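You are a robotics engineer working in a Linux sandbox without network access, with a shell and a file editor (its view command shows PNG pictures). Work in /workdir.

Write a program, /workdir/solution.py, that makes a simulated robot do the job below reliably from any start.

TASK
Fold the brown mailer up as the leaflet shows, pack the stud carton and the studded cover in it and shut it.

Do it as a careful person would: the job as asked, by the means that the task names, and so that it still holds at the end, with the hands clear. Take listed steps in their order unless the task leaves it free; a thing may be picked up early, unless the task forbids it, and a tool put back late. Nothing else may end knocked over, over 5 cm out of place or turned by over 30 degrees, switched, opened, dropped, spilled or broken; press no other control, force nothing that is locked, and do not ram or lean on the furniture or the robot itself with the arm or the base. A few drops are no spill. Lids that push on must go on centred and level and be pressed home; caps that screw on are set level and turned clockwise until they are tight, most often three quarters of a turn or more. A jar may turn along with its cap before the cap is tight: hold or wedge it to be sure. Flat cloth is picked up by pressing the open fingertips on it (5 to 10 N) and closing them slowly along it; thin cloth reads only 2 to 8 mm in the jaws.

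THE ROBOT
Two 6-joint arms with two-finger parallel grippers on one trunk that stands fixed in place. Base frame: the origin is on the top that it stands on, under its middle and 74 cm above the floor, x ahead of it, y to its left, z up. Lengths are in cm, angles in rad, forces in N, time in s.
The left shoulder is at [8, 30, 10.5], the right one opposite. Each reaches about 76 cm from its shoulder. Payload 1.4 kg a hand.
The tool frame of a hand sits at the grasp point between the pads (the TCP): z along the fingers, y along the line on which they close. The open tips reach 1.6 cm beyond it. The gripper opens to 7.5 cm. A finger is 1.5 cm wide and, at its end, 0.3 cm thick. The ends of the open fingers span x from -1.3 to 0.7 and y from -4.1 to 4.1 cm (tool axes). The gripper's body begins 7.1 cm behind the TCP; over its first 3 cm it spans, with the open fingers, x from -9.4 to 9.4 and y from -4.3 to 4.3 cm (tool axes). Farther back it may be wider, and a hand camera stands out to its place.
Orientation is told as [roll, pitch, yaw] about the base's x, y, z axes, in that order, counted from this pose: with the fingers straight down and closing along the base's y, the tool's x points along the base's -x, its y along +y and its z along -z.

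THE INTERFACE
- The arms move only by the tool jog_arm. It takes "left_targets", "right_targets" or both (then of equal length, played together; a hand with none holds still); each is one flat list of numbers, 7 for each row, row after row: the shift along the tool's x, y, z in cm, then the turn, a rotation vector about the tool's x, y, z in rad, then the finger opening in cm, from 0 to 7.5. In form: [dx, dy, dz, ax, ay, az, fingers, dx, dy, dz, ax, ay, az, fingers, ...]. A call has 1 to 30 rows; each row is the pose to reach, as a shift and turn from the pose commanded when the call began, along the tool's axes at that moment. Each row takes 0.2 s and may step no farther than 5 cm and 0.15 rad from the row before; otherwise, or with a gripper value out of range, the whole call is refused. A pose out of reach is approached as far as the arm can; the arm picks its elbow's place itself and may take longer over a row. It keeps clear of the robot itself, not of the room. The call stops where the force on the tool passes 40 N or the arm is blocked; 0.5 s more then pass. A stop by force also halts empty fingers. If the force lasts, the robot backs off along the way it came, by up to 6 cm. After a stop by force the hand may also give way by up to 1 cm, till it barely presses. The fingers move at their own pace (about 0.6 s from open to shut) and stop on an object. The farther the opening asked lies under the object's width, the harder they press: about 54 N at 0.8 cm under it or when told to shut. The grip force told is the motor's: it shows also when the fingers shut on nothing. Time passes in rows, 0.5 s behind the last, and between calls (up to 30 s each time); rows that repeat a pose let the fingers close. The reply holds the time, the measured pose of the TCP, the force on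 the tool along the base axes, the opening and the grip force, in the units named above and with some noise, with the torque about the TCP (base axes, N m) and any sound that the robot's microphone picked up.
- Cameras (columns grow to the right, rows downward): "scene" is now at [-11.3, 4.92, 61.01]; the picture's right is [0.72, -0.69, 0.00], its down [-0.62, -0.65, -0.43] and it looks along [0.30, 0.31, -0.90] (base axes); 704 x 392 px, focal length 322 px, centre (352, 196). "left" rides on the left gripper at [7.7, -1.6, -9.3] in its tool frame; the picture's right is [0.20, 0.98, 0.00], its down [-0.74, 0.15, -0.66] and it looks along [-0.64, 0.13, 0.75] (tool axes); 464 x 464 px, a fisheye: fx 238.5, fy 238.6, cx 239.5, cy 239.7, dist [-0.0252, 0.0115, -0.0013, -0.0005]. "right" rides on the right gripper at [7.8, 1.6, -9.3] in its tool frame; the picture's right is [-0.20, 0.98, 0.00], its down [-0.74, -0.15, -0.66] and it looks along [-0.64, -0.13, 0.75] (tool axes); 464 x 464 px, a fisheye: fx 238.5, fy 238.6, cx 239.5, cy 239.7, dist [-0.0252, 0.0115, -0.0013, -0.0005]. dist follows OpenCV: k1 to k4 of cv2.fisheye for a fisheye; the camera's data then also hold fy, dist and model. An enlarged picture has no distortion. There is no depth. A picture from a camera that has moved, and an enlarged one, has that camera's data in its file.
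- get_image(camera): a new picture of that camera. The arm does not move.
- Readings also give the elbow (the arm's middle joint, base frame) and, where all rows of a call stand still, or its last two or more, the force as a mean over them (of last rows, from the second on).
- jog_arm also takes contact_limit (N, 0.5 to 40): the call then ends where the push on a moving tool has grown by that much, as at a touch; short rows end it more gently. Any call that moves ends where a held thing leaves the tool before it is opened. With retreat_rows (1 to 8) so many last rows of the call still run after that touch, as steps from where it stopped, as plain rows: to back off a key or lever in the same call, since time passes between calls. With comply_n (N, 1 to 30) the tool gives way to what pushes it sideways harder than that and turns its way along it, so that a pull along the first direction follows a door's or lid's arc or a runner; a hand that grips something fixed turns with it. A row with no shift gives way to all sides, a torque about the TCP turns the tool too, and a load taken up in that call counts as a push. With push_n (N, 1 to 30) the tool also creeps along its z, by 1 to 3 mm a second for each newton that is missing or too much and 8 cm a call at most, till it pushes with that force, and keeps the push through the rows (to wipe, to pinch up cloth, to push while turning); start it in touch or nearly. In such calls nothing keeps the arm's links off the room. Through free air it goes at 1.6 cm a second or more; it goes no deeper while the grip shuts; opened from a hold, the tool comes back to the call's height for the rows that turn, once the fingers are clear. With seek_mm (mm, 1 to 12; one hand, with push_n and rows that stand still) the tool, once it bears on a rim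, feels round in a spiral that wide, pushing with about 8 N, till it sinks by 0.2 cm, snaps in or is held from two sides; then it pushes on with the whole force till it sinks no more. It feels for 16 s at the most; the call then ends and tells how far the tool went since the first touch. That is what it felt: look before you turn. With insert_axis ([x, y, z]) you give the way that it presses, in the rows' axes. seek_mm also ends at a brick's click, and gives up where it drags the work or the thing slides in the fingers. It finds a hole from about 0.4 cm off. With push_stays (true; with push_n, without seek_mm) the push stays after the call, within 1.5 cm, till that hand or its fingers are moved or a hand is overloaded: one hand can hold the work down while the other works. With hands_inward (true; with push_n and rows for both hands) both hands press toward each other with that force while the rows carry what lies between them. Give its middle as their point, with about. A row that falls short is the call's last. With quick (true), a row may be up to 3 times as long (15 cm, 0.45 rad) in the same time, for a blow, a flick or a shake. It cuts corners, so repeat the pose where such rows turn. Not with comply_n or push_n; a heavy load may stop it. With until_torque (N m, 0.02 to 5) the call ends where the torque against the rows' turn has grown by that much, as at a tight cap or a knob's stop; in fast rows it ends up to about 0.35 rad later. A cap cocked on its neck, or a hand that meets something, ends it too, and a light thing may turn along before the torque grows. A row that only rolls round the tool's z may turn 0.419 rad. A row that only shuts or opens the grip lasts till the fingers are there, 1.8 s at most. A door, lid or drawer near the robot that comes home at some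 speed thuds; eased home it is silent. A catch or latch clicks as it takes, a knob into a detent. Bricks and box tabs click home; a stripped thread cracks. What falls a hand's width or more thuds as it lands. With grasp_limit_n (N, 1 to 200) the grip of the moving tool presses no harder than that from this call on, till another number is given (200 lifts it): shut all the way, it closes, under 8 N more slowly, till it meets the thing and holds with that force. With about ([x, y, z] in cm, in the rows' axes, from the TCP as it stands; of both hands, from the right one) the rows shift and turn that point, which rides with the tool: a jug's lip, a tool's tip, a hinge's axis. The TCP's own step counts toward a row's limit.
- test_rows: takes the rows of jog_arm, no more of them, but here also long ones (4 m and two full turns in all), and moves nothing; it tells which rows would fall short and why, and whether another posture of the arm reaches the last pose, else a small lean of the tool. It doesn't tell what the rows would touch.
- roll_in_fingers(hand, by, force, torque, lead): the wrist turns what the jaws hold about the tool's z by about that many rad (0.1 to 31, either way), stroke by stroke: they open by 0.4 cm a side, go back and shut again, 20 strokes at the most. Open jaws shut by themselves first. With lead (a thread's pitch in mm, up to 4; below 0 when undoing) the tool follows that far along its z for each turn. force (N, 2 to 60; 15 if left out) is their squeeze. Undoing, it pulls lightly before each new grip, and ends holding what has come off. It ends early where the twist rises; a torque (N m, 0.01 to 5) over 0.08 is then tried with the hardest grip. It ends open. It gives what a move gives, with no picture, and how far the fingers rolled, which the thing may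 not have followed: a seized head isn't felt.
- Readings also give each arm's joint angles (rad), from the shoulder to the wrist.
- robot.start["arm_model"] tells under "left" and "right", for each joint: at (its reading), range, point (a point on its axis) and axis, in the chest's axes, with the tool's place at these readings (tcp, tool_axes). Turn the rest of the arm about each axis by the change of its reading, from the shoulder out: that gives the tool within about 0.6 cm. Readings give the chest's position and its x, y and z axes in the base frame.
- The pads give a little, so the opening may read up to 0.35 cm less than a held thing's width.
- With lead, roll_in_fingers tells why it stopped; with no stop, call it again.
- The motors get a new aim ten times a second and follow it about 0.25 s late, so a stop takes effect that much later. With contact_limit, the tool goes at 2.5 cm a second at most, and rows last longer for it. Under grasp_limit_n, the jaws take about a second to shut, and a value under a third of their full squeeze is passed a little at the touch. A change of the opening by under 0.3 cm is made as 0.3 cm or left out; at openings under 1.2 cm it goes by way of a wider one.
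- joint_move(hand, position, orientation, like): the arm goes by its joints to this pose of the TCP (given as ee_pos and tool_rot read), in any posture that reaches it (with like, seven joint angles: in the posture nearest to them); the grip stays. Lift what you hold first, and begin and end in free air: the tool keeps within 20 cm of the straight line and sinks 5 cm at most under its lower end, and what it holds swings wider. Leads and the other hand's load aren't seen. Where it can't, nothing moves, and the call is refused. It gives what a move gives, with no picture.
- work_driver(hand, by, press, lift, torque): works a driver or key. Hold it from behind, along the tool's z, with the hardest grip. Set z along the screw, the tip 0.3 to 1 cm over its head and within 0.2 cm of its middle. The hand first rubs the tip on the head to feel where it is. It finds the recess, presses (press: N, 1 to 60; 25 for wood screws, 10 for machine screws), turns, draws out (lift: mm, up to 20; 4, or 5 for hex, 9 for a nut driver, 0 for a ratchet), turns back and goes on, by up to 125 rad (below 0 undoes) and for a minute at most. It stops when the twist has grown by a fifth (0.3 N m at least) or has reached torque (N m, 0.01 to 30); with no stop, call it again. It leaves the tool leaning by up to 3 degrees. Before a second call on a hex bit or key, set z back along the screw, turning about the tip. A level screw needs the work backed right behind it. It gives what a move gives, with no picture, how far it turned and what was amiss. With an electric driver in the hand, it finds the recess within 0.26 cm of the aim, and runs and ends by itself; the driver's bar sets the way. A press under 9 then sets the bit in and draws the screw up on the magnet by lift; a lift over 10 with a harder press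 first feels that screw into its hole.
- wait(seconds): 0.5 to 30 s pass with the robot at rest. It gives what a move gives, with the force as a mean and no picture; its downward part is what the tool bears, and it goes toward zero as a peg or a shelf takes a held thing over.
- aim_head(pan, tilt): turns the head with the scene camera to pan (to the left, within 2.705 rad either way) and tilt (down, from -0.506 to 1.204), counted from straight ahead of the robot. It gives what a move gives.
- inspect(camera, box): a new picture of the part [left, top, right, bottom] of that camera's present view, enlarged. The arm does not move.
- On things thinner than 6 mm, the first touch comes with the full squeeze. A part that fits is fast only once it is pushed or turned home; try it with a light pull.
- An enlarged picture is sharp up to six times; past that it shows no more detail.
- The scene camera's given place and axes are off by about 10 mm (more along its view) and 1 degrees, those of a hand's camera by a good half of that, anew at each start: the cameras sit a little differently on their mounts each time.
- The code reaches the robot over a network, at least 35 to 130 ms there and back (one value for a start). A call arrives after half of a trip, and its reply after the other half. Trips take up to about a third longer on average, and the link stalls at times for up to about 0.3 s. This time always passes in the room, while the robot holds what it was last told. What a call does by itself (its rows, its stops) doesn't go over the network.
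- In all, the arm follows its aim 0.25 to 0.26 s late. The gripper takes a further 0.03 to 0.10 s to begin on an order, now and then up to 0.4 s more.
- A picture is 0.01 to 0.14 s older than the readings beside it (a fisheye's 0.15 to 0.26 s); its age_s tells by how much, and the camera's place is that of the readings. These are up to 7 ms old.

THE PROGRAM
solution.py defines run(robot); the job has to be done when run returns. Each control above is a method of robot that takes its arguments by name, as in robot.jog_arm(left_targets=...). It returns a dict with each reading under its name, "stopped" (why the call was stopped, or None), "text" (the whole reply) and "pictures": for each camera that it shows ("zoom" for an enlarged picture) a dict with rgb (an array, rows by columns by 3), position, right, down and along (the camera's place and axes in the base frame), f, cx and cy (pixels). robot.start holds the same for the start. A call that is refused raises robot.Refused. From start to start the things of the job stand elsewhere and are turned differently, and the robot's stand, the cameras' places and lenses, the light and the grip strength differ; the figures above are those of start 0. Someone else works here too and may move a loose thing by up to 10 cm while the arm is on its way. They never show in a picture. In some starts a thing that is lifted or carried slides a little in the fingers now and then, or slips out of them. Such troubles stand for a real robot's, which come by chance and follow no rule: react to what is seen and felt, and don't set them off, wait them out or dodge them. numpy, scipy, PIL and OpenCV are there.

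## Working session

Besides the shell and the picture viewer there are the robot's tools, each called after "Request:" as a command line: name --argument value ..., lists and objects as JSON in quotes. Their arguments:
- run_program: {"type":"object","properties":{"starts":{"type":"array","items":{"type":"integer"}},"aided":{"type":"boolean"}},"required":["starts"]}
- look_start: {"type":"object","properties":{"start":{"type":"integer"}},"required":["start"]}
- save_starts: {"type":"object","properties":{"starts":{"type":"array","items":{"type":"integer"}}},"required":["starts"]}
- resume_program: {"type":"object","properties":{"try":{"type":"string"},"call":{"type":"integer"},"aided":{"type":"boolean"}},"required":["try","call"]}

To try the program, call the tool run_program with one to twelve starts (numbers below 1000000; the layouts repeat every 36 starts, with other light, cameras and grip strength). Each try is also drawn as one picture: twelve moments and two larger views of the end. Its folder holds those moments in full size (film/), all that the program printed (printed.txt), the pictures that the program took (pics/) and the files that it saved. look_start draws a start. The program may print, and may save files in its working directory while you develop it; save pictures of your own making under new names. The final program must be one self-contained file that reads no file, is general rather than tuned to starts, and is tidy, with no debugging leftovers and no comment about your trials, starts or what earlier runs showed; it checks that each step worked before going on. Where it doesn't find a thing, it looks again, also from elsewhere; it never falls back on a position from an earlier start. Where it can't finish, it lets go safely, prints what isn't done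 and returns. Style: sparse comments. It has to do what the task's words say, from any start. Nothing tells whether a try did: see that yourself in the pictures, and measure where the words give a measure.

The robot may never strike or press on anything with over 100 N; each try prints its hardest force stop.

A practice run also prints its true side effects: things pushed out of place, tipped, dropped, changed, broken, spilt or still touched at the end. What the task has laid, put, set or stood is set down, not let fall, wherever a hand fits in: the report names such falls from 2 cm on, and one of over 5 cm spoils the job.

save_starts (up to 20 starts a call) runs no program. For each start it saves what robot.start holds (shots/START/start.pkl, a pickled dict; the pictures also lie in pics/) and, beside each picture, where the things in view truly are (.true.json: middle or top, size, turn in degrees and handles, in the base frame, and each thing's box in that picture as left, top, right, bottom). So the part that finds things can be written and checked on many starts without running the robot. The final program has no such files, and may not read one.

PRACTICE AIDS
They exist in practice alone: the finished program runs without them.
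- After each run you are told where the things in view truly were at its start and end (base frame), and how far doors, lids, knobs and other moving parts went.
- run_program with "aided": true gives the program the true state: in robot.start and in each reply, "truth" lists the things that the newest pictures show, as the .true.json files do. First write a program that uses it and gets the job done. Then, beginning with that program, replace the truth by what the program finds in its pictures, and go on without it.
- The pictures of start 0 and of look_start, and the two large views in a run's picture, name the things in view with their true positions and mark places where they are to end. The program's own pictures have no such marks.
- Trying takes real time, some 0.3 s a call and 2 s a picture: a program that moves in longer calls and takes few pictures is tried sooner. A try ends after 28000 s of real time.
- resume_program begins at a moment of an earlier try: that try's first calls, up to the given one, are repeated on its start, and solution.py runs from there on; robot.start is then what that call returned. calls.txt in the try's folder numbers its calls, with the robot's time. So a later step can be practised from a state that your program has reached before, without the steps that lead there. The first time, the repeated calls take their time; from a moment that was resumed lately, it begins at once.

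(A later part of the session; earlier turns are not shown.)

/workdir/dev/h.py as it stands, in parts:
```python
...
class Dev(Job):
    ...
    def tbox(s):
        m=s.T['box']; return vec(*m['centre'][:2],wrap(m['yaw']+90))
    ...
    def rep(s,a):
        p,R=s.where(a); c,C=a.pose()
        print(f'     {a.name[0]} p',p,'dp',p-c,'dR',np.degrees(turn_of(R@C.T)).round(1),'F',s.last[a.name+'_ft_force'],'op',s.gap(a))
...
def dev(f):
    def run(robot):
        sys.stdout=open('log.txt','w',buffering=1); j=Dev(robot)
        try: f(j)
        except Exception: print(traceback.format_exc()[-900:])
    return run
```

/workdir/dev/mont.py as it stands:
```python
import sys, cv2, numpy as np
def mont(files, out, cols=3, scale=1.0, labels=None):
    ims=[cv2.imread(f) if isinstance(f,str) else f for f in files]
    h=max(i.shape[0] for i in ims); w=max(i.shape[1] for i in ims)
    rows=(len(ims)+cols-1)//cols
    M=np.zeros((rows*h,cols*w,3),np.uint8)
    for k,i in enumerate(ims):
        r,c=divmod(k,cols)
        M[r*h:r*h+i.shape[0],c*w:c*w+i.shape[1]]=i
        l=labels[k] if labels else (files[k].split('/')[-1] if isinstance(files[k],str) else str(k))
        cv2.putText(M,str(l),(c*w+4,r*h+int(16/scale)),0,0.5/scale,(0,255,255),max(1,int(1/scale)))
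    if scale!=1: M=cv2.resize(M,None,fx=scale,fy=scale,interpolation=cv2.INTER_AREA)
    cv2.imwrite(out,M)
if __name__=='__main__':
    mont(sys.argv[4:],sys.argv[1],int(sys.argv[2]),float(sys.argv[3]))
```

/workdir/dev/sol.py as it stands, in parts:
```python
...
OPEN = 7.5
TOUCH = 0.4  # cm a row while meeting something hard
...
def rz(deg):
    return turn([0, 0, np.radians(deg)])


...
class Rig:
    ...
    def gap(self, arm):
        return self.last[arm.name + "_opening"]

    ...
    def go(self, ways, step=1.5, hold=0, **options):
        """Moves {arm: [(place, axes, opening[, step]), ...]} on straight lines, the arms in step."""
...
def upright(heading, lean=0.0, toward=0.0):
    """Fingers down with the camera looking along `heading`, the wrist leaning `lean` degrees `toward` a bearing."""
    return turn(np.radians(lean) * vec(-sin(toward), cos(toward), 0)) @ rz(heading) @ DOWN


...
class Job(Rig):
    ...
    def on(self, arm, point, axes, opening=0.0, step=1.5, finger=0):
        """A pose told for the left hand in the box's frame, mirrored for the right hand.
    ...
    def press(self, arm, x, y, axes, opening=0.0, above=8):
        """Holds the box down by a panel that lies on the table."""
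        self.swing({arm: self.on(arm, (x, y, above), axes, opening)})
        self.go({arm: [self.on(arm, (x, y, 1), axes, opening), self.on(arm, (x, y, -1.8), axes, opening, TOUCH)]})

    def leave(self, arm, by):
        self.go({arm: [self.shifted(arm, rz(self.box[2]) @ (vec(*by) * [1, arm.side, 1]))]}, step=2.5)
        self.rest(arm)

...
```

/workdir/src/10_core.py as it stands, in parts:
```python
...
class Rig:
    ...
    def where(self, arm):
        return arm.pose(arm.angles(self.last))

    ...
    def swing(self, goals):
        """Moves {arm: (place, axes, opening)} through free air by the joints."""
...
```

```bash
cd /workdir; cat src/50_fold.py; cat dev/h.py; cat dev/last.sh; cat dev/s_prep.py; cat solution.py
```

```text
    def on(self, arm, point, axes, opening=0.0, step=1.5, finger=0):
        """A pose told for the left hand in the box's frame, mirrored for the right hand.

        With `finger` (1 or -1) the point is the tip of the finger on that side of the tool's y.
        """
        mirror, spin = np.diag([1.0, arm.side, 1.0]), rz(self.box[2])
        middle = vec(*point) - finger * opening / 2 * axes[:, 1]
        return placed(mirror @ middle, self.box), spin @ mirror @ axes @ mirror, opening, step

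    def press(self, arm, x, y, axes, opening=0.0, above=8):
        """Holds the box down by a panel that lies on the table."""
        self.swing({arm: self.on(arm, (x, y, above), axes, opening)})
        self.go({arm: [self.on(arm, (x, y, 1), axes, opening), self.on(arm, (x, y, -1.8), axes, opening, TOUCH)]})

    def leave(self, arm, by):
        self.go({arm: [self.shifted(arm, rz(self.box[2]) @ (vec(*by) * [1, arm.side, 1]))]}, step=2.5)
        self.rest(arm)

    def pry(self, hand, at, width, angle):
        """Lifts a flat panel's edge by friction so that it stays a little raised.

        at(out, z, lean, step) is the outer fingertip's pose, `out` counted from the panel's crease.
        """
        self.swing({hand: at(width + 1.1, 5, 15)})
        self.go({hand: [at(width + 1.1, 0.8, 15), at(width + 1.1, -0.25, 15, TOUCH), at(width - 1.3, -0.25, 15, TOUCH),
                        *(at((width - 1.2) * cos(a), width * sin(a), 15, 0.5) for a in np.linspace(0, angle, 4)[1:])]})
        self.show("pried"); self.rep(hand)
        self.go({hand: [at(width + 1.2, width * sin(angle), 15)]})
        self.show("left")

    def raise_front(self):
        hand, holder = self.left, self.right

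        def at(out, z, lean, step=1.5):
            return self.on(hand, (-6.15 - out, 6, z), upright(-90, lean, 180), OPEN, step, finger=-1)

        self.press(holder, 3, 8.5, upright(0, 20, 90), above=5)
        self.pry(hand, at, 6.13, 35)
        self.go({hand: [at(7.2, 0.3, 25, 1)]})
        for angle, lean in [(5, 25), (20, 30), (35, 30), (50, 30), (70, 25), (90, 20), (110, 15), (130, 10), (147, 10)]:
            self.go({hand: [at(4.7 * cos(angle), 4.7 * sin(angle), lean, 0.6)]})
            self.show(f"{angle}")
        self.rep(hand); self.snap()
        self.call("wait", seconds=6)
        self.go({hand: [at(-1, 7, 10), at(1, 9, 10)]})
        self.rest(hand)
        self.show("front")

import sys,glob,pickle,hashlib,os,time,traceback,importlib
sys.path.insert(0,'/workdir/dev')
_src=''.join(open(f).read() for f in sorted(glob.glob('/workdir/src/*.py')))
if not os.path.exists('/workdir/dev/sol.py') or open('/workdir/dev/sol.py').read()!=_src:
    open(f'/workdir/dev/sol.{os.getpid()}','w').write(_src); os.replace(f'/workdir/dev/sol.{os.getpid()}','/workdir/dev/sol.py')
sys.dont_write_bytecode=True; importlib.invalidate_caches()
import sol
from sol import *
np.set_printoptions(precision=2,suppress=True,linewidth=200)
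SH={'front wall':'FW','back wall':'BW','left front ear':'lFE','right front ear':'rFE','left back ear':'lBE','right back ear':'rBE','left outer wall':'lOW','right outer wall':'rOW','left wall top':'lWT','right wall top':'rWT','left inner wall':'lIW','right inner wall':'rIW','lid':'LID','left lid wing':'lWG','right lid wing':'rWG','tuck flap':'FLAP','brown mailer':'box'}
def key(r): return hashlib.md5(repr([r['time'],list(r['left_joint angles']),list(r['right_joint angles'])]).encode()).hexdigest()[:12]
def _gs(s):
    return {k:v for k,v in s.__dict__.items() if not (isinstance(v,np.ndarray) and v.size>5000)}
View.__getstate__=_gs
class Dev(Job):
    def __init__(s,robot,state=None):
        if 'arm_model' in robot.start and robot.start['time']<0.5:
            super().__init__(robot); s.n=0; s.T={}; s.truth(robot.start)
        else:
            f=f'/workdir/states/{key(robot.start)}.pkl'
            if state or not os.path.exists(f):
                st=os.getcwd().split('start')[-1]
                c=[(abs(float(g.split('_')[-1][:-4])-robot.start['time']),-os.path.getmtime(g),g) for g in glob.glob(f'/workdir/states/s{st}_*.pkl')]
                f=min(c)[2]; print('nearest state',f,robot.start['time'])
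            s.__dict__.update(pickle.load(open(f,'rb'))); s.robot=robot; s.last=robot.start
    def truth(s,r):
        for t in r.get('truth') or []:
            n=t['name'].replace('brown mailer ',''); s.T[SH.get(n,n)]=t
    def call(s,c,**a):
        s.n+=1; r=super().call(c,**a); s.truth(r)
        if r['stopped']: print(f'   [{s.n}] STOP',r['stopped'])
        elif c=='jog_arm':
            x=[l for l in r['text'].split('\n') if l and not l.startswith(('left_','right_','time','chest','head','left joint','right joint'))]
            if x and x!=getattr(s,'_x',None): print(f'   [{s.n}] TXT',str(x)[:400])
            s._x=x
        return r
    def log(s,*a): print(f'[{s.n}]',*a)
    def mark(s,tag):
        d={k:v for k,v in s.__dict__.items() if k not in('robot','last')}
        f=f'/workdir/states/{key(s.last)}.pkl'; pickle.dump(d,open(f,'wb'))
        g=f"/workdir/states/s{os.getcwd().split('start')[-1]}_{s.last['time']}.pkl"
        if os.path.lexists(g): os.remove(g)
        os.symlink(f,g)
        s.show('MARK '+tag+' t=%.0f'%s.last['time'])
    def tbox(s):
        m=s.T['box']; return vec(*m['centre'][:2],wrap(m['yaw']+90))
    def show(s,tag=''):
        if 'box' not in s.T: return s.log(tag)
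        m=s.T['box']
        s.log(tag,'box',s.tbox(),f"tilt {m['tilt']}" if m.get('tilt') else '',' '.join(f"{k}={s.T[k]['now']:.0f}" for k in SH.values() if k in s.T and abs(s.T[k].get('now',0))>=1.5))
    def rep(s,a):
        p,R=s.where(a); c,C=a.pose()
        print(f'     {a.name[0]} p',p,'dp',p-c,'dR',np.degrees(turn_of(R@C.T)).round(1),'F',s.last[a.name+'_ft_force'],'op',s.gap(a))
    def snap(s,P=None,half=14,tag=None):
        if not hasattr(s,'cam') or s.cam[0]!=list(s.last['head pan, tilt']): s.cam=list(s.last['head pan, tilt']),s.picture()
        v=s.cam[1]; P=placed((0,0,3),s.box) if P is None else np.array(P,float)
        q=v.project(P); k=v.f[0]/((P-v.p)@v.R[:,2])*half
        z=s.picture(box=[max(0,q[0]-k*1.5),max(0,q[1]-k),min(704,q[0]+k*1.5),min(392,q[1]+k)]); s.save(z,tag); return z
    def save(s,v,tag=None):
        cv2.imwrite(f'v{s.n:03d}{tag or ""}.png',(v.rgb if isinstance(v,View) else v)[...,::-1])
def dev(f):
    def run(robot):
        sys.stdout=open('log.txt','w',buffering=1); j=Dev(robot)
        try: f(j)
        except Exception: print(traceback.format_exc()[-900:])
    return run
cd /workdir; n=$(ls runs | sort -V | tail -1 | cut -d_ -f1)
for d in runs/${n}_*; do echo "== $d"; tail -n ${T:-70} $d/log.txt | cut -c1-260; done
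f=$(ls runs/${n}_*/v*.png 2>/dev/null); [ -n "$f" ] && python3 dev/mont.py viz/a.png ${1:-3} ${2:-0.6} $f; true
import sys; sys.path.insert(0,'/workdir/dev')
from h import *
def main(j):
    j.rest(); j.locate_blank(); j.show(f'{j.box}')
    for a in j.arms: j.survey(a,5)
    j.calibrate(); j.mark(f'{j.box}'); print(j.left.fit,j.right.fit,j.head_fit,j.res[42:].std(),len(j.sightings),sep='\n')
    j.square_blank()
    for a in j.arms: j.survey(a,7)
    j.calibrate(); j.mark(f'{j.box}'); print(j.left.fit,j.right.fit,j.head_fit,j.res[42:].std(),len(j.sightings),sep='\n')
    j.snap(half=25)
run=dev(main)
import sys; sys.path.insert(0,'/workdir/dev')
from h import *
def main(j):
    hand=j.left
    j.press(j.right, 0, 6.5, upright(-90, 30, 90), OPEN, above=5); j.rep(j.right)
    for l,l2 in ((15,0),(5,0),(15,25),(5,25),(10,12),(35,0)):
        j.box=j.tbox(); R=rx(-l2)@upright(-90,l,180); zz=-.3
        at=lambda out,z,step=1.5: j.on(hand,(-12.28-out,4.5,z),R,OPEN,step,finger=-1)
        def tip():
            p,R=j.where(hand); t=(p-R[:,1]*j.gap(hand)/2-[*j.box[:2],0])@rz(j.box[2]); return '(%.2f %.2f F%s FW%s)'%(-t[0]-12.28,t[2],j.last['left_ft_force'],j.T['FW']['now'])
        j.swing({hand: at(1.2, 4)}); o=[]
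        j.go({hand:[at(1.2,.8),at(1.2,zz,TOUCH)]}); o.append(tip())
        j.go({hand:[at(-1.8,zz,TOUCH)]}); o.append(tip())
        if l2==0 and l<20: v=j.picture('left'); q=v.project(placed((-12.28,4.5,0),j.box)); j.save(j.picture('left',[q[0]-40,q[1]-40,q[0]+40,q[1]+40]))
        j.go({hand:[at(-1.8,.6,.4)]}); o.append(tip())
        j.go({hand:[at(1.2,.6),at(1.2,4)]}); print(l,l2,*o,j.T['FW']['now'],j.tbox())
run=dev(main)
```

```bash
cd /workdir; cat dev/fake.py
```

```text
# rough offline stand-in for the robot (own MuJoCo model), for dry runs and move design
import mujoco, pickle, copy
from h import *
from mont import mont
S0=pickle.load(open('/workdir/shots/0/start.pkl','rb'))
def f(v,s=.01): return ' '.join('%.6g'%(x*s) for x in np.ravel(v))
class Fake:
    class Refused(Exception): pass
    def __init__(s,box=(23,0,0),mu=0.5,muf=1.0,items=((19,47,67),(2,53,-77)),angles={},edge=37,low=0,homes=None):
        s.A={h:Arm(h,S0) for h in('left','right')};mesh=[]
        def M(v,extra=''):
            mesh.append(f'<mesh name="m{len(mesh)}" vertex="{f(v)}"/>');return f'<geom type="mesh" mesh="m{len(mesh)-1}" {extra}/>'
        def B(lo,hi,extra=''): return f'<geom type="box" pos="{f((vec(*lo)+hi)/2)}" size="{f(abs(vec(*hi)-lo)/2)}" {extra}/>'
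        C=lambda n:f'name="{n}" class="card"'
        R_=lambda n,x0,x1,y0,y1:B((x0,y0,0),(x1,y1,.3),C(n))
        P_=lambda n,pts:M([(x,y,z) for x,y in pts for z in(0,.3)],C(n))
        def J(n,p,ax,L,g,kids=''): return f'<body name="{n}"><joint name="{n}" pos="{f([*p,.15])}" axis="{f(ax,1)}" stiffness="{.0046*L}" damping="{.0003*L}" armature="2e-5" range="{low} 140" solreflimit="0.004 1"/>{g}{kids}</body>'
        LR=(('l',1),('r',-1))
        def ears(t,e): return ''.join(J(c+t,(0,10.49*g),(g,0,0),5.5,P_(c+t,[(e*x,g*y) for x,y in[(12.05,10.5),(11.8,13.74),(10.46,16.24),(6.88,16.24),(6.48,15.85),(6.48,10.5)]])) for c,g in LR)
        wings=''.join(J(c+'WG',(0,9.7*g),(g,0,0),11,P_(c+'WG',[(x,g*y) for x,y in[(12.6,9.7),(12.75,10.67),(13.35,11.8),(14.25,12.7),(15.9,13.85),(17.65,14.85),(21.8,14.85),(23.62,9.7)]])) for c,g in LR)
        flap=J('FLAP',(24.26,0),(0,-1,0),18.4,P_('FLAP',[(x,g*y) for g in(1,-1) for x,y in[(24.26,9.22),(27.5,9.22),(28.6,8.93),(29.4,8.12),(29.7,7)]]))
        sides=''.join(J(c+'OW',(0,10.83*g),(g,0,0),12.3,R_(c+'OW',-6.24,6.24,10.83*g,16.94*g),J(c+'WT',(0,16.94*g),(g,0,0),11.8,R_(c+'WT',-5.9,5.9,16.94*g,17.6*g),J(c+'IW',(0,17.6*g),(g,0,0),11.8,R_(c+'IW',-5.75,5.75,17.6*g,23.5*g)))) for c,g in LR)
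        body=f'<body name="box" pos="{f([box[0],box[1],0])}" euler="0 0 {box[2]}"><freejoint/>'+R_('floor',-6.15,6.15,-10.83,10.83)+J('FW',(-6.15,0),(0,1,0),21,R_('FW',-12.28,-6.15,-10.49,10.49),ears('FE',-1))+J('BW',(6.15,0),(0,-1,0),21,R_('BW',6.15,12.24,-10.49,10.49),ears('BE',1)+J('LID',(12.24,0),(0,-1,0),19.4,R_('LID',12.24,24.26,-9.7,9.7),wings+flap))+sides+'</body>'
        for n,it,sz,col in zip(('carton','cover'),items,((8.5,5,2),(7.8,5.4,1.8)),('.1 .25 .7 1','.9 .9 .9 1')):
            body+=f'<body name="{n}" pos="{f([it[0],it[1],sz[2]/2+(it[3] if len(it)>3 else 0)])}" euler="0 0 {it[2]}"><freejoint/><geom name="{n}" type="box" size="{f(sz,.005)}" mass=".04" rgba="{col}" friction=".5"/></body>'
        act='';eq=''
        for h,a in s.A.items():
            c=h[0];T=lambda v:(np.array(v,float)-TIP)@a.R0.T+a.p0
            G=lambda n:f'name="{c}.{n}" contype="{4 if c=="l" else 8}" conaffinity="{11 if c=="l" else 7}" friction="{muf}" rgba=".15 .15 .15 1" mass=".1" condim="4"'
            bx=lambda x,y,z:T([(i,j,k) for i in x for j in y for k in z])
            cap=lambda p,q,r,n:f'<geom type="capsule" fromto="{f([p,q])}" size="{r/100}" {G(n)}/>'
            p=a.points
            g=[cap(p[0],p[1],3,'sh'),cap(p[1],p[2],3,'upper'),cap(p[2],p[3],3,'fore'),cap(p[3],p[4],3.2,'w1'),cap(p[4],p[5]+[0,0,3.5],3.2,'w2'),
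               M(bx((-9.4,.7),(-4.3,4.3),(-7.6,-5.2)),G('palm'))+cap(T([-4.4,0,-10]),T([-4.4,0,-13]),3.2,'motor')+M(bx((6.2,9.4),(-1.6*a.side-2,-1.6*a.side+2),(-12,-8.3)),G('cam'))+cap(T([0,0,-11.5]),T([7,0,-11.5]),1,'stalk')]
            for i in range(6):
                body+=f'<body gravcomp="1"><joint name="{c}{i}" pos="{f(p[i])}" axis="{f(a.axes[i],1)}" damping="{[5,5,5,1.5,1.5,1][i]}" armature=".03" frictionloss="{[.35,.63,.84,.1,.16,.07][i]}" solimpfriction=".99 .999 .001"/>{g[i]}'
                act+=f'<position joint="{c}{i}" kp="{[80,80,80,20,20,10][i]}"/>'
            for k,sg in enumerate((1,-1)):
                v=[(x,sg*y,z) for x0,z,t in((-.4,1.6,.3),(-4.6,-2.6,1.2),(-6,-5.2,1.7)) for x in(.7,x0) for y in(0,t)]
                body+=f'<body gravcomp="1"><joint name="{c}f{k}" type="slide" axis="{f(a.R0[:,1]*sg,1)}" damping="300" range="0 .0375"/>{M(T(v),G("f%d"%k))}</body>'
            act+=f'<position joint="{c}f0" kp="20000" forcerange="-100 100"/>';eq+=f'<joint joint1="{c}f0" joint2="{c}f1" solref=".004 1" solimp=".99 .999 .001"/>'
            body+='</body>'*6
        for c in 'lr':
            for n in('OW','WT','IW'): eq+=f'<joint name="e{c}{n}" joint1="{c}{n}" polycoef="1.5708 0 0 0 0" active="false" solref=".01 1"/>'
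        s.m=m=mujoco.MjModel.from_xml_string(f'<mujoco><option timestep=".002" integrator="implicitfast" cone="elliptic" impratio="3"/><default><geom solref=".004 1" solimp=".95 .99 .001"/><default class="card"><geom density="150" friction="{mu}" rgba=".8 .62 .42 1"/></default></default><asset>{"".join(mesh)}</asset><worldbody>'+B((-30,-70,-3),(edge,80,0),f'name="table" friction=".7" rgba=".62 .62 .64 1"')+f'<geom name="trunk" type="cylinder" size=".025 .25" pos="0 0 .25" contype="2" conaffinity="0" rgba=".1 .1 .1 1"/><geom type="plane" pos="0 0 -.74" size="3 3 1" rgba=".5 .5 .5 1"/>{body}</worldbody><equality>{eq}</equality><actuator>{act}</actuator></mujoco>')
        s.d=d=mujoco.MjData(m);s.N=[n for n in SH.values() if n!='box'];s.ix=np.array([m.joint(n).qposadr[0] for n in s.N])
        for n,v in angles.items():
            v=v if isinstance(v,tuple) else (v,v);i=m.joint(n).qposadr[0];d.qpos[i],m.qpos_spring[i]=np.radians(v)
        s.q={};s.cmd={};s.op={}
        for k,(h,a) in enumerate(s.A.items()):
            s.q[h]=a.zero.copy() if not homes else a.solve(*Job.rest_pose(None,a)[:2])[0]
            s.cmd[h]=a.chain(s.q[h])[:2];s.op[h]=7.5;i=m.joint(h[0]+'0').qposadr[0];d.qpos[i:i+6]=d.ctrl[7*k:7*k+6]=s.q[h]-a.zero;d.qpos[i+6:i+8]=d.ctrl[7*k+6]=.0375
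        s.head=[0,1.1];s.hits={};s.film=[];s.every=None;s.sound='';mujoco.mj_forward(m,d);s.step(.2,d.ctrl.copy())
        s.start={**s.reply(),'arm_model':S0['arm_model'],'time':0}
    def step(s,T,ctrl):
        m,d=s.m,s.d;c0=d.ctrl.copy();n=int(round(T/.02));F=np.zeros(6)
        for i in range(n):
            d.ctrl[:]=c0+(ctrl-c0)*(i+1)/n;mujoco.mj_step(m,d,10)
            th=d.qpos[s.ix];r=m.qpos_spring[s.ix];r=np.where(th>r,np.maximum(r,.55*(th-.122)),np.minimum(r,th+.384));r+=np.maximum(.63*(th-.122)-r,0)*.02/3*(th>r);m.qpos_spring[s.ix]=r
            for c in 'lr':
                a=np.cumsum([d.joint(c+n).qpos[0] for n in('OW','WT','IW')])
                if abs(10.83+np.cos(a)@[6.11,.66,5.9]-10.2)<.2 and abs(a[2]-4.71)<.15 and not d.eq_active[m.equality(f'e{c}OW').id]:
                    s.sound='click'
                    for n_ in('OW','WT','IW'): d.eq_active[m.equality(f'e{c}{n_}').id]=1
            if i%3==0:
                for k in np.nonzero((m.geom_contype[d.contact.geom]>2).any(1))[0]:
                    mujoco.mj_contactForce(m,d,int(k),F);key='/'.join(sorted((m.geom(int(g)).name for g in d.contact.geom[k]),key=lambda x:'.' not in x));s.hits[key]=max(s.hits.get(key,0),F[0])
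            if s.every and round(d.time/.02)%round(s.every/.02)==0: s.film.append((d.time,d.qpos.copy()))
    def reply(s):
        d=s.d;r={'stopped':None,'text':s.sound,'time':round(d.time,2),'chest position':S0['chest position'],'head pan, tilt':s.head};s.sound=''
        for h,a in s.A.items():
            i=s.m.joint(h[0]+'0').qposadr[0];q=d.qpos[i:i+6]+a.zero;p,R=a.chain(q)[:2]
            r.update({h+'_joint angles':np.insert(q,2,0),h+'_ee_pos':p-R@TIP,h+'_tool_rot':Rotation.from_matrix(R@DOWN).as_euler('xyz'),h+'_opening':round(100*(d.qpos[i+6]+d.qpos[i+7]),2),h+'_ft_force':[0,0,0]})
        r['truth']=[{'name':n,'now':np.degrees(d.joint(n).qpos[0])} for n in s.N]
        for n,b,o in(('box','box',-90),('stud carton','carton',0),('studded cover','cover',0)):
            R=d.body(b).xmat.reshape(3,3);r['truth'].append({'name':n,'centre':(d.body(b).xpos*100).round(1),'yaw':round(bearing(R[:,0])+o,1),'tilt':round(np.degrees(np.arccos(min(1,R[2,2]))))})
        return r
    def jog_arm(s,left_targets=None,right_targets=None,grasp_limit_n=None,**k):
        T={h:np.reshape(t,(-1,7)) for h,t in(('left',left_targets),('right',right_targets)) if t is not None};c0=dict(s.cmd)
        for h,t in T.items():
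            z=np.vstack([np.zeros(7),t]);Rs=Rotation.from_rotvec(z[:,3:6])
            if norm(np.diff(z[:,:3],axis=0)).max()>5 or (Rs[:-1].inv()*Rs[1:]).magnitude().max()>.15 or len(t)>30: raise s.Refused('step')
            if grasp_limit_n: s.m.actuator_forcerange[6+7*(h=='right')]=vec(-2,2)*min(grasp_limit_n,50)
        for i in range(len(t)):
            ctrl=s.d.ctrl.copy()
            for h,t in T.items():
                a=s.A[h];p0,R0=c0[h];R=R0@turn(t[i,3:6]);p=p0+R0@(t[i,:3]-TIP)+R@TIP;s.cmd[h]=p,R
                s.q[h],_=a.solve(p,R,s.q[h]);o=7*(h=='right');ctrl[o:o+6]=s.q[h]-a.zero;ctrl[o+6]=t[i,6]/200
            s.step(.2,ctrl)
        s.step(.5,ctrl);return s.reply()
    def wait(s,seconds): s.step(seconds,s.d.ctrl.copy());return s.reply()
    def aim_head(s,pan,tilt): s.head=[pan,tilt];return s.reply()
    def render(s,p,R,rays,d=None):
        d=d or s.d;h,w=rays.shape[:2];v=unit(rays)@R.T;g=np.zeros(h*w,np.int32);t=np.zeros(h*w);n=np.zeros(h*w*3)
        mujoco.mj_multiRay(s.m,d,np.array(p,float)/100,v.ravel(),None,1,-1,g,t,n,h*w,5.)
        n=n.reshape(-1,3);sh=.55+.3*np.abs(n@unit([-.3,.4,.85]))+.15*np.abs((n*v.reshape(-1,3)).sum(1))
        return (s.m.geom_rgba[g,:3]*sh[:,None]*255*(g>=0)[:,None]).astype(np.uint8).reshape(h,w,3),g.reshape(h,w)
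    def get_image(s,camera,box=None):
        if camera=='scene':
            R=rz(np.degrees(s.head[0]))@ry(np.degrees(s.head[1]))@np.array([[0,0,1],[-1,0,0],[0,-1,0]]);p=vec(-9.5,0,61);c={'f':300.,'cx':352,'cy':196};w,h=704,392
            if box is not None:
                k=min(704/(box[2]-box[0]),704/(box[3]-box[1]));w,h=int((box[2]-box[0])*k),int((box[3]-box[1])*k);c={'f':300*k,'cx':(352-box[0])*k,'cy':(196-box[1])*k}
            u,v=np.meshgrid(np.arange(w)+.5,np.arange(h)+.5);rays=np.dstack([(u-c['cx'])/c['f'],(v-c['cy'])/c['f'],u*0+1])
        else:
            a=s.A[camera];c0=S0['pictures'][camera];p0,R0=a.reading(S0);p1,R1=a.reading(s.reply())
            p=p1+R1@R0.T@(c0['position']-p0);R=R1@R0.T@np.c_[c0['right'],c0['down'],c0['along']];c={'f':238.,'cx':232,'cy':232,'model':'fisheye','dist':[0,0,0,0]}
            u,v=np.meshgrid(np.arange(464)-231.5,np.arange(464)-231.5);r=np.hypot(u,v);rays=np.dstack([u/r*np.sin(r/238),v/r*np.sin(r/238),np.cos(r/238)])
            s.m.geom(camera[0]+'.cam').rgba[3]=0
        c.update(rgb=s.render(p,R,rays)[0],position=p,right=R[:,0],down=R[:,1],along=R[:,2]);s.m.geom_rgba[:,3]=1
        return {'stopped':None,'text':'','pictures':{'zoom' if box is not None else camera:c}}
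    def inspect(s,camera,box): return s.get_image(camera,box)
    def view(s,az=180,el=40,at=(23,0,5),half=20,size=(300,240),qpos=None):
        d=s.d
        if qpos is not None: d=mujoco.MjData(s.m);d.qpos[:]=qpos;mujoco.mj_forward(s.m,d)
        R=rz(az+180)@ry(el)@np.array([[0,0,1],[-1,0,0],[0,-1,0]]);u,v=np.meshgrid(np.arange(size[0])-size[0]/2,np.arange(size[1])-size[1]/2);F=size[0]/2/half*90
        hide=[s.m.geom(n).id for n in('trunk','l.sh','r.sh','l.upper','r.upper')];c=s.m.geom_rgba.copy();s.m.geom_rgba[s.m.geom_contype==4]=[.4,.6,.9,1];s.m.geom_rgba[s.m.geom_contype==8]=[.5,.8,.5,1];s.m.geom_rgba[hide,3]=0
        im,g=s.render(vec(*at)-90*R[:,2],R,np.dstack([u/F,v/F,u*0+1]),d);s.m.geom_rgba[:]=c
        im[1:,1:][(g[1:,1:]!=g[:-1,1:])|(g[1:,1:]!=g[1:,:-1])]//=2;return im[...,::-1].copy()
    def strip(s,views,n=8,cols=4,t0=0,t1=1e9,out='/workdir/viz/a.png'):
        F=[x for x in s.film if t0<=x[0]<=t1];F=[F[i] for i in np.linspace(0,len(F)-1,n).astype(int)]
        mont([s.view(qpos=q,**v) for v in views for t,q in F],out,cols,1,['%.1f'%t for v in views for t,q in F])
class Dry(Dev):
    def mark(s,tag): s.show(tag)
    def snap(s,*a,**k): pass
    def save(s,*a,**k): pass
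    def show(s,tag=''):
        super().show('t=%.1f '%s.last['time']+tag);h=s.robot.hits
        if h: print('        hits',' '.join(f'{k}:{v:.1f}' for k,v in h.items() if v>.02))
        h.clear()
def dry(**k):
    r=Fake(homes=True,**k);r.every=.2;j=Dry(r);j.box=j.tbox();return r,j
```

```bash
cd /workdir; ls runs; ls viz pics | head -60; ls start0/pics; cat shots/13/pics/*scene*.true.json | python3 -m json.tool | head -150
```

```text
002_start0
004_start1
005_start5
006_start5
007_start5
008_start5
009_start0
010_start0
011_start0
012_start0
013_start0
014_start0
015_start0
016_start0
016_start13
016_start25
016_start49
017_start0
018_start0
019_start0
019_start8
020_start0
021_start0
021_start13
022_start13
023_start13
024_start13
025_start13
pics:

viz:
a.png
b.png
000_left.json
000_left.png
000_right.json
000_right.png
000_scene.json
000_scene.png
{
    "time_s": 0.0,
    "things": [
        {
            "name": "brown mailer",
            "centre": [
                21.8,
                1.4,
                0.2
            ],
            "size": [
                21.6,
                12.3,
                0.3
            ],
            "yaw": 79.0,
            "tilt": 0,
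            "foot_top_z": [
                0.0,
                0.3
            ],
            "box": [
                381,
                199,
                500,
                302
            ]
        },
        {
            "name": "stud carton",
            "centre": [
                9.1,
                60.9,
                1.0
            ],
            "size": [
                8.5,
                5.0,
                2.0
            ],
            "yaw": -2.0,
            "tilt": 0,
            "foot_top_z": [
                0.0,
                2.0
            ],
            "box": [
                168,
                154,
                212,
                191
            ]
        },
        {
            "name": "brown mailer inside",
            "top": [
                21.4,
                1.5,
                0.3
            ],
            "size": [
                17.2,
                9.6
            ],
            "yaw": 79.0
        },
        {
            "name": "studded cover",
            "centre": [
                19.3,
                36.6,
                0.9
            ],
            "size": [
                7.8,
                5.4,
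                1.8
            ],
            "yaw": -129.0,
            "tilt": 0,
            "foot_top_z": [
                0.0,
                1.8
            ],
            "box": [
                282,
                168,
                313,
                201
            ]
        },
        {
            "name": "brown mailer left front ear",
            "centre": [
                28.2,
                -13.3,
                0.2
            ],
            "handles": [
                [
                    27.4,
                    -15.4,
                    0.2
                ]
            ],
            "moves": "turns",
            "axis": [
                -0.98,
                0.19,
                0.0
            ],
            "pivot": [
                28.9,
                -10.6,
                0.2
            ],
            "now": -0.0,
            "shut_open": [
                90.0,
                0.0
            ],
            "box": [
                499,
                236,
                533,
                271
            ]
        },
        {
            "name": "brown mailer left inner wall",
            "centre": [
                17.9,
                -18.8,
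                0.2
            ],
            "handles": [
                [
                    17.5,
                    -21.0,
                    0.2
                ]
            ],
            "moves": "turns",
            "axis": [
                -0.98,
                0.19,
                0.0
            ],
            "pivot": [
                18.5,
```

View /workdir/start0/pics/000_scene.png

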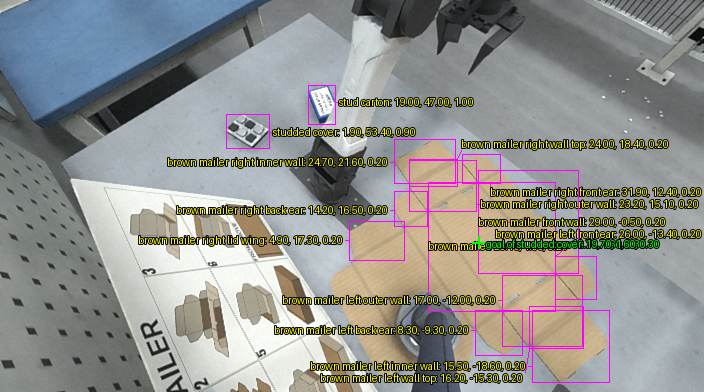

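```bash
cd /workdir; ls runs/025_start13 runs/025_start13/film runs/025_start13/pics | head -60; cat runs/025_start13/log.txt | cut -c1-330; cat runs/023_start13/log.txt | cut -c1-330; cat dev/mont.py
```

```text
runs/025_start13:
calls.txt
film
film.png
log.txt
pics
printed.txt
solution.py
v145.png
v152.png

runs/025_start13/film:
00_265s.png
01_265s.png
02_281s.png
03_281s.png
04_298s.png
05_298s.png
06_314s.png
07_314s.png
08_331s.png
09_331s.png
10_331s.png
11_331s.png

runs/025_start13/pics:
177_left.json
177_left.png
178_zoom.json
178_zoom.png
184_left.json
184_left.png
185_zoom.json
185_zoom.png
     r p [23.13 -6.42  0.05] dp [0.22 0.7  1.85] dR [ 1.9 -0.6  0.1] F [-1.1, -5.7, 16.4] op 7.49
15 0 (-0.23 2.71 F[-7.2, 9.5, 20.7] FW0.1) (-0.83 3.39 F[-17.8, 17.8, 23.4] FW0.1) (-0.79 3.72 F[-13.9, 12.8, 17.6] FW0.1) 0.1 [24.1  0.  -6. ]
   [149] STOP stopped in row 6 (left hand): the force on the tool passed its limit at 42 N (the readings are from after the stop) (hand on the other arm); the commanded pose is now the measured one
   [150] STOP stopped in row 16 (left hand): the force on the tool passed its limit at 41 N (the readings are from after the stop) (hand on the other arm); the commanded pose is now the measured one
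   [153] TXT ['stops so far: 2, the hardest at 42 N']
5 0 (2.17 4.82 F[-0.5, -0.1, 3.1] FW0.1) (0.85 4.91 F[-0.9, 0.8, 2.5] FW0.2) (-0.43 4.16 F[-17.3, 16.6, 27.6] FW0.2) 0.2 [26.  -1.3 -9. ]
15 25 (1.22 0.05 F[-0.7, 3.3, 15.4] FW0.2) (0.86 0.01 F[-8.1, 7.9, 13.2] FW0.2) (-1.14 0.32 F[-2.1, 1.7, 0.7] FW0.2) 0.1 [ 27.1  -1.2 -10. ]
5 25 (1.27 -0.03 F[0.9, 1.1, 12.4] FW0.1) (-0.99 -0.05 F[-3.7, 2.6, 7.0] FW0.1) (-1.66 0.19 F[-1.9, -0.3, -0.6] FW0.1) 0.1 [ 28.6  -1.9 -11. ]
10 12 (0.09 1.74 F[-5.5, 11.9, 18.0] FW0.0) (-0.89 2.07 F[-13.8, 17.0, 18.3] FW0.0) (-0.86 2.60 F[-10.0, 12.3, 13.2] FW0.0) 0.0 [ 29.1  -2.6 -13. ]
35 0 (-0.16 1.73 F[-5.7, 7.9, 13.1] FW0.0) (-1.91 2.00 F[-16.2, 16.5, 15.0] FW0.0) (-1.70 2.23 F[-14.5, 11.3, 10.9] FW0.0) 0.0 [ 30.1  -3.4 -16. ]
     r p [25.6  -8.94 -0.19] dp [-0.16  0.38  1.61] dR [ 1.7  0.4 -0.3] F [-0.3, -4.5, 13.7] op 0.0
above tip out 7.14 z 2.69 [1.3, -2.5, -0.5] 7.49 [23.4, -0.3, 0.2] 0.1
down tip out 7.18 z -0.13 [0.4, -0.5, 4.5] 7.46 [23.4, -0.3, 0.2] 0.1
6.2 tip out 6.42 z -0.08 [-1.9, 2.2, 5.9] 7.49 [23.4, -0.3, 0.2] 0.1
5.5 tip out 6.15 z -0.11 [-3.1, -0.7, 2.6] 7.49 [23.4, -0.3, 0.2] 0.1
4.8 tip out 5.69 z -0.10 [-2.2, 1.7, 0.8] 7.49 [23.5, -0.2, 0.2] -0.0
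4.1 tip out 5.11 z -0.09 [-3.7, 4.3, -0.3] 7.49 [24.0, 0.0, 0.2] 0.0
('z', 0.3) tip out 4.58 z 0.32 [-0.4, 0.9, -1.1] 7.49 [24.1, 0.0, 0.2] 0.0
('z', 1) tip out 4.30 z 0.88 [-0.3, 0.6, -1.9] 7.49 [24.1, 0.0, 0.2] 0.0
('z', 2) tip out 4.30 z 1.79 [-0.2, -0.6, -1.6] 7.49 [24.1, 0.0, 0.2] 0.0
('z', 3) tip out 4.24 z 2.87 [0.9, 0.3, -1.6] 7.49 [24.1, 0.0, 0.2] 0.0
above tip out 7.20 z 2.94 [0.7, -1.8, 0.2] 7.49 [24.1, 0.1, 0.2] 0.0
down tip out 7.20 z -0.13 [0.4, -0.7, 6.7] 7.46 [24.1, 0.1, 0.2] 0.0
6.2 tip out 6.98 z -0.14 [-4.1, 2.3, 6.3] 7.49 [24.1, 0.1, 0.2] 0.0
5.5 tip out 6.97 z -0.13 [-4.6, 3.6, 3.7] 7.49 [24.1, 0.1, 0.2] 0.0
4.8 tip out 6.49 z -0.15 [-6.0, 3.0, 4.8] 7.49 [24.1, 0.1, 0.2] 0.0
4.1 tip out 5.66 z -0.15 [-2.9, 3.4, 0.0] 7.49 [24.1, 0.1, 0.2] 0.0
('z', 0.3) tip out 4.46 z 0.45 [-1.6, 0.5, -3.2] 7.49 [24.1, 0.1, 0.2] 0.0
('z', 1) tip out 4.33 z 1.20 [-0.6, -0.8, -3.0] 7.49 [24.1, 0.1, 0.2] 0.0
('z', 2) tip out 4.35 z 2.19 [-0.3, 0.2, -1.7] 7.49 [24.1, 0.1, 0.2] 0.0
('z', 3) tip out 4.32 z 3.16 [-0.6, 0.0, -1.7] 7.49 [24.1, 0.1, 0.2] 0.0
above tip out 7.24 z 2.93 [0.3, 0.9, 1.2] 7.49 [24.1, 0.1, 0.2] 0.0
down tip out 7.24 z 2.92 [1.3, 0.3, 0.4] 7.49 [24.1, 0.1, 0.2] 0.0
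6.2 tip out 6.12 z 2.95 [-1.0, -0.7, 0.8] 7.49 [24.1, 0.1, 0.2] 0.0
5.5 tip out 5.46 z 2.91 [-0.9, -2.2, 0.4] 7.49 [24.1, 0.1, 0.2] 0.0
4.8 tip out 4.69 z 2.92 [-1.1, -1.4, 0.4] 7.49 [24.1, 0.1, 0.2] 0.0
4.1 tip out 3.93 z 2.90 [-1.1, -2.8, 1.0] 7.49 [24.1, 0.1, 0.2] 0.0
('z', 0.3) tip out 3.74 z 3.87 [-0.6, 0.0, -2.5] 7.49 [24.1, 0.1, 0.2] 0.0
('z', 1) tip out 3.67 z 4.56 [-0.3, 0.4, -1.3] 7.49 [24.1, 0.1, 0.2] 0.0
('z', 2) tip out 3.60 z 5.59 [-0.5, 0.3, -2.1] 7.49 [24.1, 0.1, 0.2] 0.0
('z', 3) tip out 3.46 z 6.57 [-0.4, -1.0, -1.7] 7.49 [24.1, 0.2, 0.2] 0.0
import sys, cv2, numpy as np
def mont(files, out, cols=3, scale=1.0, labels=None):
    ims=[cv2.imread(f) if isinstance(f,str) else f for f in files]
    h=max(i.shape[0] for i in ims); w=max(i.shape[1] for i in ims)
    rows=(len(ims)+cols-1)//cols
    M=np.zeros((rows*h,cols*w,3),np.uint8)
    for k,i in enumerate(ims):
        r,c=divmod(k,cols)
        M[r*h:r*h+i.shape[0],c*w:c*w+i.shape[1]]=i
        l=labels[k] if labels else (files[k].split('/')[-1] if isinstance(files[k],str) else str(k))
        cv2.putText(M,str(l),(c*w+4,r*h+int(16/scale)),0,0.5/scale,(0,255,255),max(1,int(1/scale)))
    if scale!=1: M=cv2.resize(M,None,fx=scale,fy=scale,interpolation=cv2.INTER_AREA)
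    cv2.imwrite(out,M)
if __name__=='__main__':
    mont(sys.argv[4:],sys.argv[1],int(sys.argv[2]),float(sys.argv[3]))
```

```bash
cd /workdir; python3 dev/mont.py viz/a.png 2 0.8 runs/025_start13/film/04_298s.png runs/025_start13/film/08_331s.png runs/025_start13/pics/177_left.png start0/pics/000_left.png; ls runs/014_start0 runs/013_start0 runs/012_start0 | head -60
```

```text
runs/012_start0:
calls.txt
film
film.png
hist.pkl
log.txt
pics
printed.txt
solution.py

runs/013_start0:
calls.txt
film
film.png
hist.pkl
log.txt
pics
printed.txt
solution.py

runs/014_start0:
calls.txt
film
film.png
hist.pkl
log.txt
pics
printed.txt
solution.py
```

View /workdir/viz/a.png

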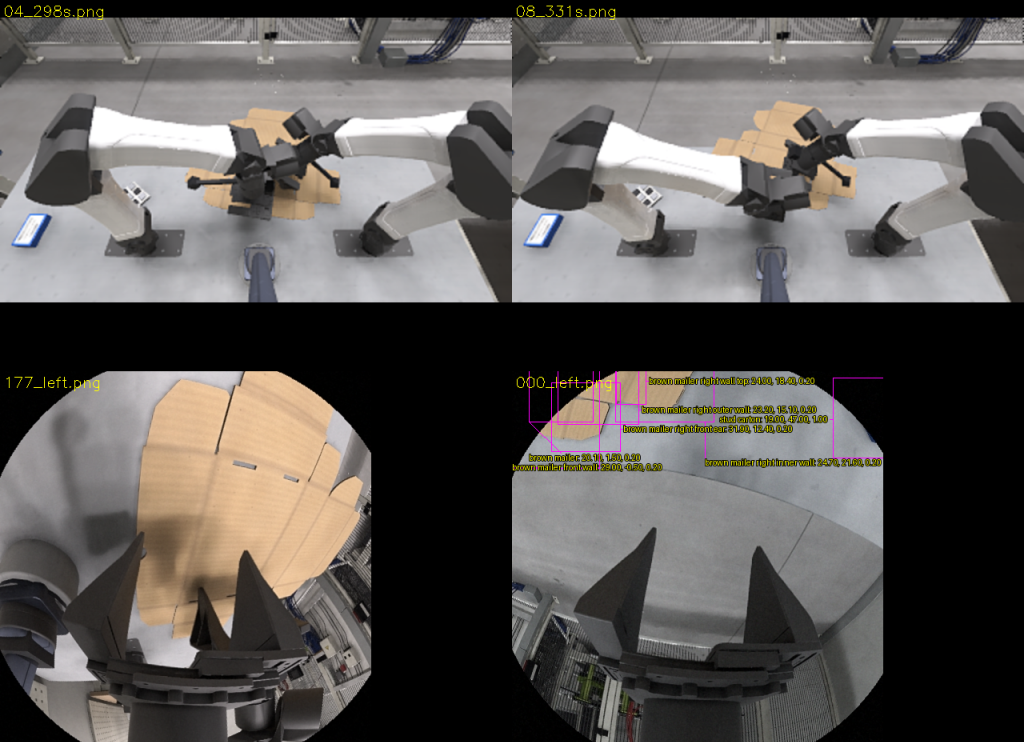

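```bash
cd /workdir; cat > solution.py <<'E'
import sys; sys.path.insert(0,'/workdir/dev')
from h import *
def main(j):
    hand=j.left
    j.press(j.right, 9, 0, upright(-60), 0, above=5); j.rep(j.right); print(j.last['text'][:900])
    for l in (15,35):
        j.box=j.tbox(); R=upright(-90,l,180); zz=-.3
        at=lambda out,z,step=1.5: j.on(hand,(-12.28-out,3.5,z),R,OPEN,step,finger=-1)
        def tip():
            p,R=j.where(hand); t=(p-R[:,1]*j.gap(hand)/2-[*j.box[:2],0])@rz(j.box[2]); print(l,'(%.2f %.2f F%s FW%s)'%(-t[0]-12.28,t[2],j.last['left_ft_force'],j.T['FW']['now']),j.tbox())
        j.swing({hand: at(1.0, 4)})
        j.go({hand:[at(1.0,.8),at(1.0,zz,TOUCH)]}); tip()
        j.go({hand:[at(-1.8,zz,TOUCH)]}); tip()
        for z in (0,.15,.3,.5,.9,1.5):
            j.go({hand:[at(-1.8,z,.1)]}); tip()
        j.go({hand:[at(1.2,1.5),at(1.2,4)]}); tip()
    j.leave(j.right,(0,0,6))
    j.press(j.right, -9, 5, upright(-90), 0, above=5); j.rep(j.right)
    for l in (15,):
        j.box=j.tbox(); R=upright(0,l,90); zz=-.3
        at=lambda out,z,step=1.5: j.on(hand,(-9,16.24+out,z),R,OPEN,step,finger=1)
        def tip():
            p,R=j.where(hand); t=(p+R[:,1]*j.gap(hand)/2-[*j.box[:2],0])@rz(j.box[2]); print(l,'(%.2f %.2f F%s FW%s E%s)'%(t[1]-16.24,t[2],j.last['left_ft_force'],j.T['FW']['now'],j.T['lFE']['now']),j.tbox())
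        j.swing({hand: at(1.0, 4)})
        j.go({hand:[at(1.0,.8),at(1.0,zz,TOUCH)]}); tip()
        j.go({hand:[at(-1.8,zz,TOUCH)]}); tip()
        for z in (0,.3,.9,2):
            j.go({hand:[at(-1.8,z,.4)]}); tip()
        j.go({hand:[at(1.2,2),at(1.2,4)]}); tip()
run=dev(main)
E
```

```text
(no output)
```

Request:
resume_program --try "021_start13" --call 138 --aided true

```text
start 13: the program ran to its end; ended at 384 s after 40 calls; force stops 0; side effects: spares box front is still touched; picture: runs/026_start13/film.png
truly, at the start (base frame, cm): brown mailer middle [21.8, 1.4, 0.2], turned 79.0 degrees; stud carton middle [9.1, 60.9, 1.0], turned -2.0 degrees; brown mailer inside top [21.4, 1.5, 0.3], turned 79.0 degrees; studded cover middle [19.3, 36.6, 0.9], turned -129.0 degrees; brown mailer left front ear middle [28.2, -13.3, 0.2], turned to -0.0 degrees (shut 90.0, open 0.0); brown mailer left inner wall middle [17.9, -18.8, 0.2], turned to 0.0 degrees (shut 90.0, open 0.0); brown mailer left wall top middle [18.6, -15.6, 0.2], turned to 0.0 degrees (shut 90.0, open 0.0); brown mailer left outer wall middle [19.2, -12.2, 0.2], turned to 0.0 degrees (shut 90.0, open 0.0); brown mailer front wall middle [30.8, -0.3, 0.2], turned to 0.0 degrees (shut 90.0, open 0.0); brown mailer left back ear middle [10.4, -9.9, 0.2], turned to 0.0 degrees (shut 90.0, open 0.0); brown mailer right inner wall middle [25.6, 21.7, 0.2], turned to 0.0 degrees (shut 90.0, open 0.0); brown mailer back wall middle [12.7, 3.1, 0.2], turned to -0.0 degrees (shut 90.0, open 0.0); brown mailer right front ear middle [33.2, 12.7, 0.2], turned to -0.0 degrees (shut 90.0, open 0.0); brown mailer right wall top middle [25.0, 18.4, 0.2], turned to 0.0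 degrees (shut 90.0, open 0.0)
truly, at the end (base frame, cm): brown mailer middle [23.2, -0.8, 0.2], turned -94.0 degrees; stud carton middle [9.1, 60.9, 1.0], turned -2.0 degrees; brown mailer inside top [23.6, -0.8, 0.3], turned -94.0 degrees; studded cover middle [19.3, 36.6, 0.9], turned -129.0 degrees; brown mailer front wall middle [14.1, -0.1, 0.2], turned to 0.0 degrees (shut 90.0, open 0.0); brown mailer left outer wall middle [24.3, 13.0, 0.2], turned to -0.0 degrees (shut 90.0, open 0.0); brown mailer left wall top middle [24.5, 16.4, 0.2], turned to 0.1 degrees (shut 90.0, open 0.0); brown mailer left front ear middle [15.2, 13.1, 0.2], turned to 0.9 degrees (shut 90.0, open 0.0); brown mailer right front ear middle [13.2, -13.3, 0.2], turned to 0.8 degrees (shut 90.0, open 0.0); brown mailer left inner wall middle [24.8, 19.7, 0.2], turned to 0.0 degrees (shut 90.0, open 0.0); brown mailer right outer wall middle [22.2, -14.7, 0.2], turned to 0.0 degrees (shut 90.0, open 0.0); brown mailer left back ear middle [33.3, 11.7, 0.2], turned to 0.4 degrees (shut 90.0, open 0.0); brown mailer right wall top middle [21.9, -18.1, 0.2], turned to 0.7 degrees (shut 90.0, open 0.0); brown mailer right inner wall middle [21.7, -21.4, 0.2], turned to -0.0 degrees (shut 90.0, open 0.0); brown mailer back wall middle [32.4, -1.5, 0.2], turned to -0.0 degrees (shut 90.0, open 0.0); brown mailer right back ear middle [31.3, -14.7, 0.2], turned to 0.5 degrees (shut 90.0, open 0.0)
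truly, parts that move: brown mailer left front ear turns from 90 (shut) to 0 (open) degrees: -0 at the start, -0 to 0.9 on the way, 0.9 at the end; brown mailer left inner wall turns from 90 (shut) to 0 (open) degrees: 0 at the start, 0 to 0 on the way, 0 at the end; brown mailer left wall top turns from 90 (shut) to 0 (open) degrees: 0 at the start, 0 to 0.4 on the way, 0.1 at the end; brown mailer left outer wall turns from 90 (shut) to 0 (open) degrees: 0 at the start, 0 to 0 on the way, -0 at the end; brown mailer front wall turns from 90 (shut) to 0 (open) degrees: 0 at the start, 0 to 0.1 on the way, 0 at the end; brown mailer left back ear turns from 90 (shut) to 0 (open) degrees: 0 at the start, 0 to 0.4 on the way, 0.4 at the end; brown mailer right inner wall turns from 90 (shut) to 0 (open) degrees: 0 at the start, 0 to 0 on the way, -0 at the end; brown mailer back wall turns from 90 (shut) to 0 (open) degrees: -0 at the start, -0 to 0.1 on the way, -0 at the end
```

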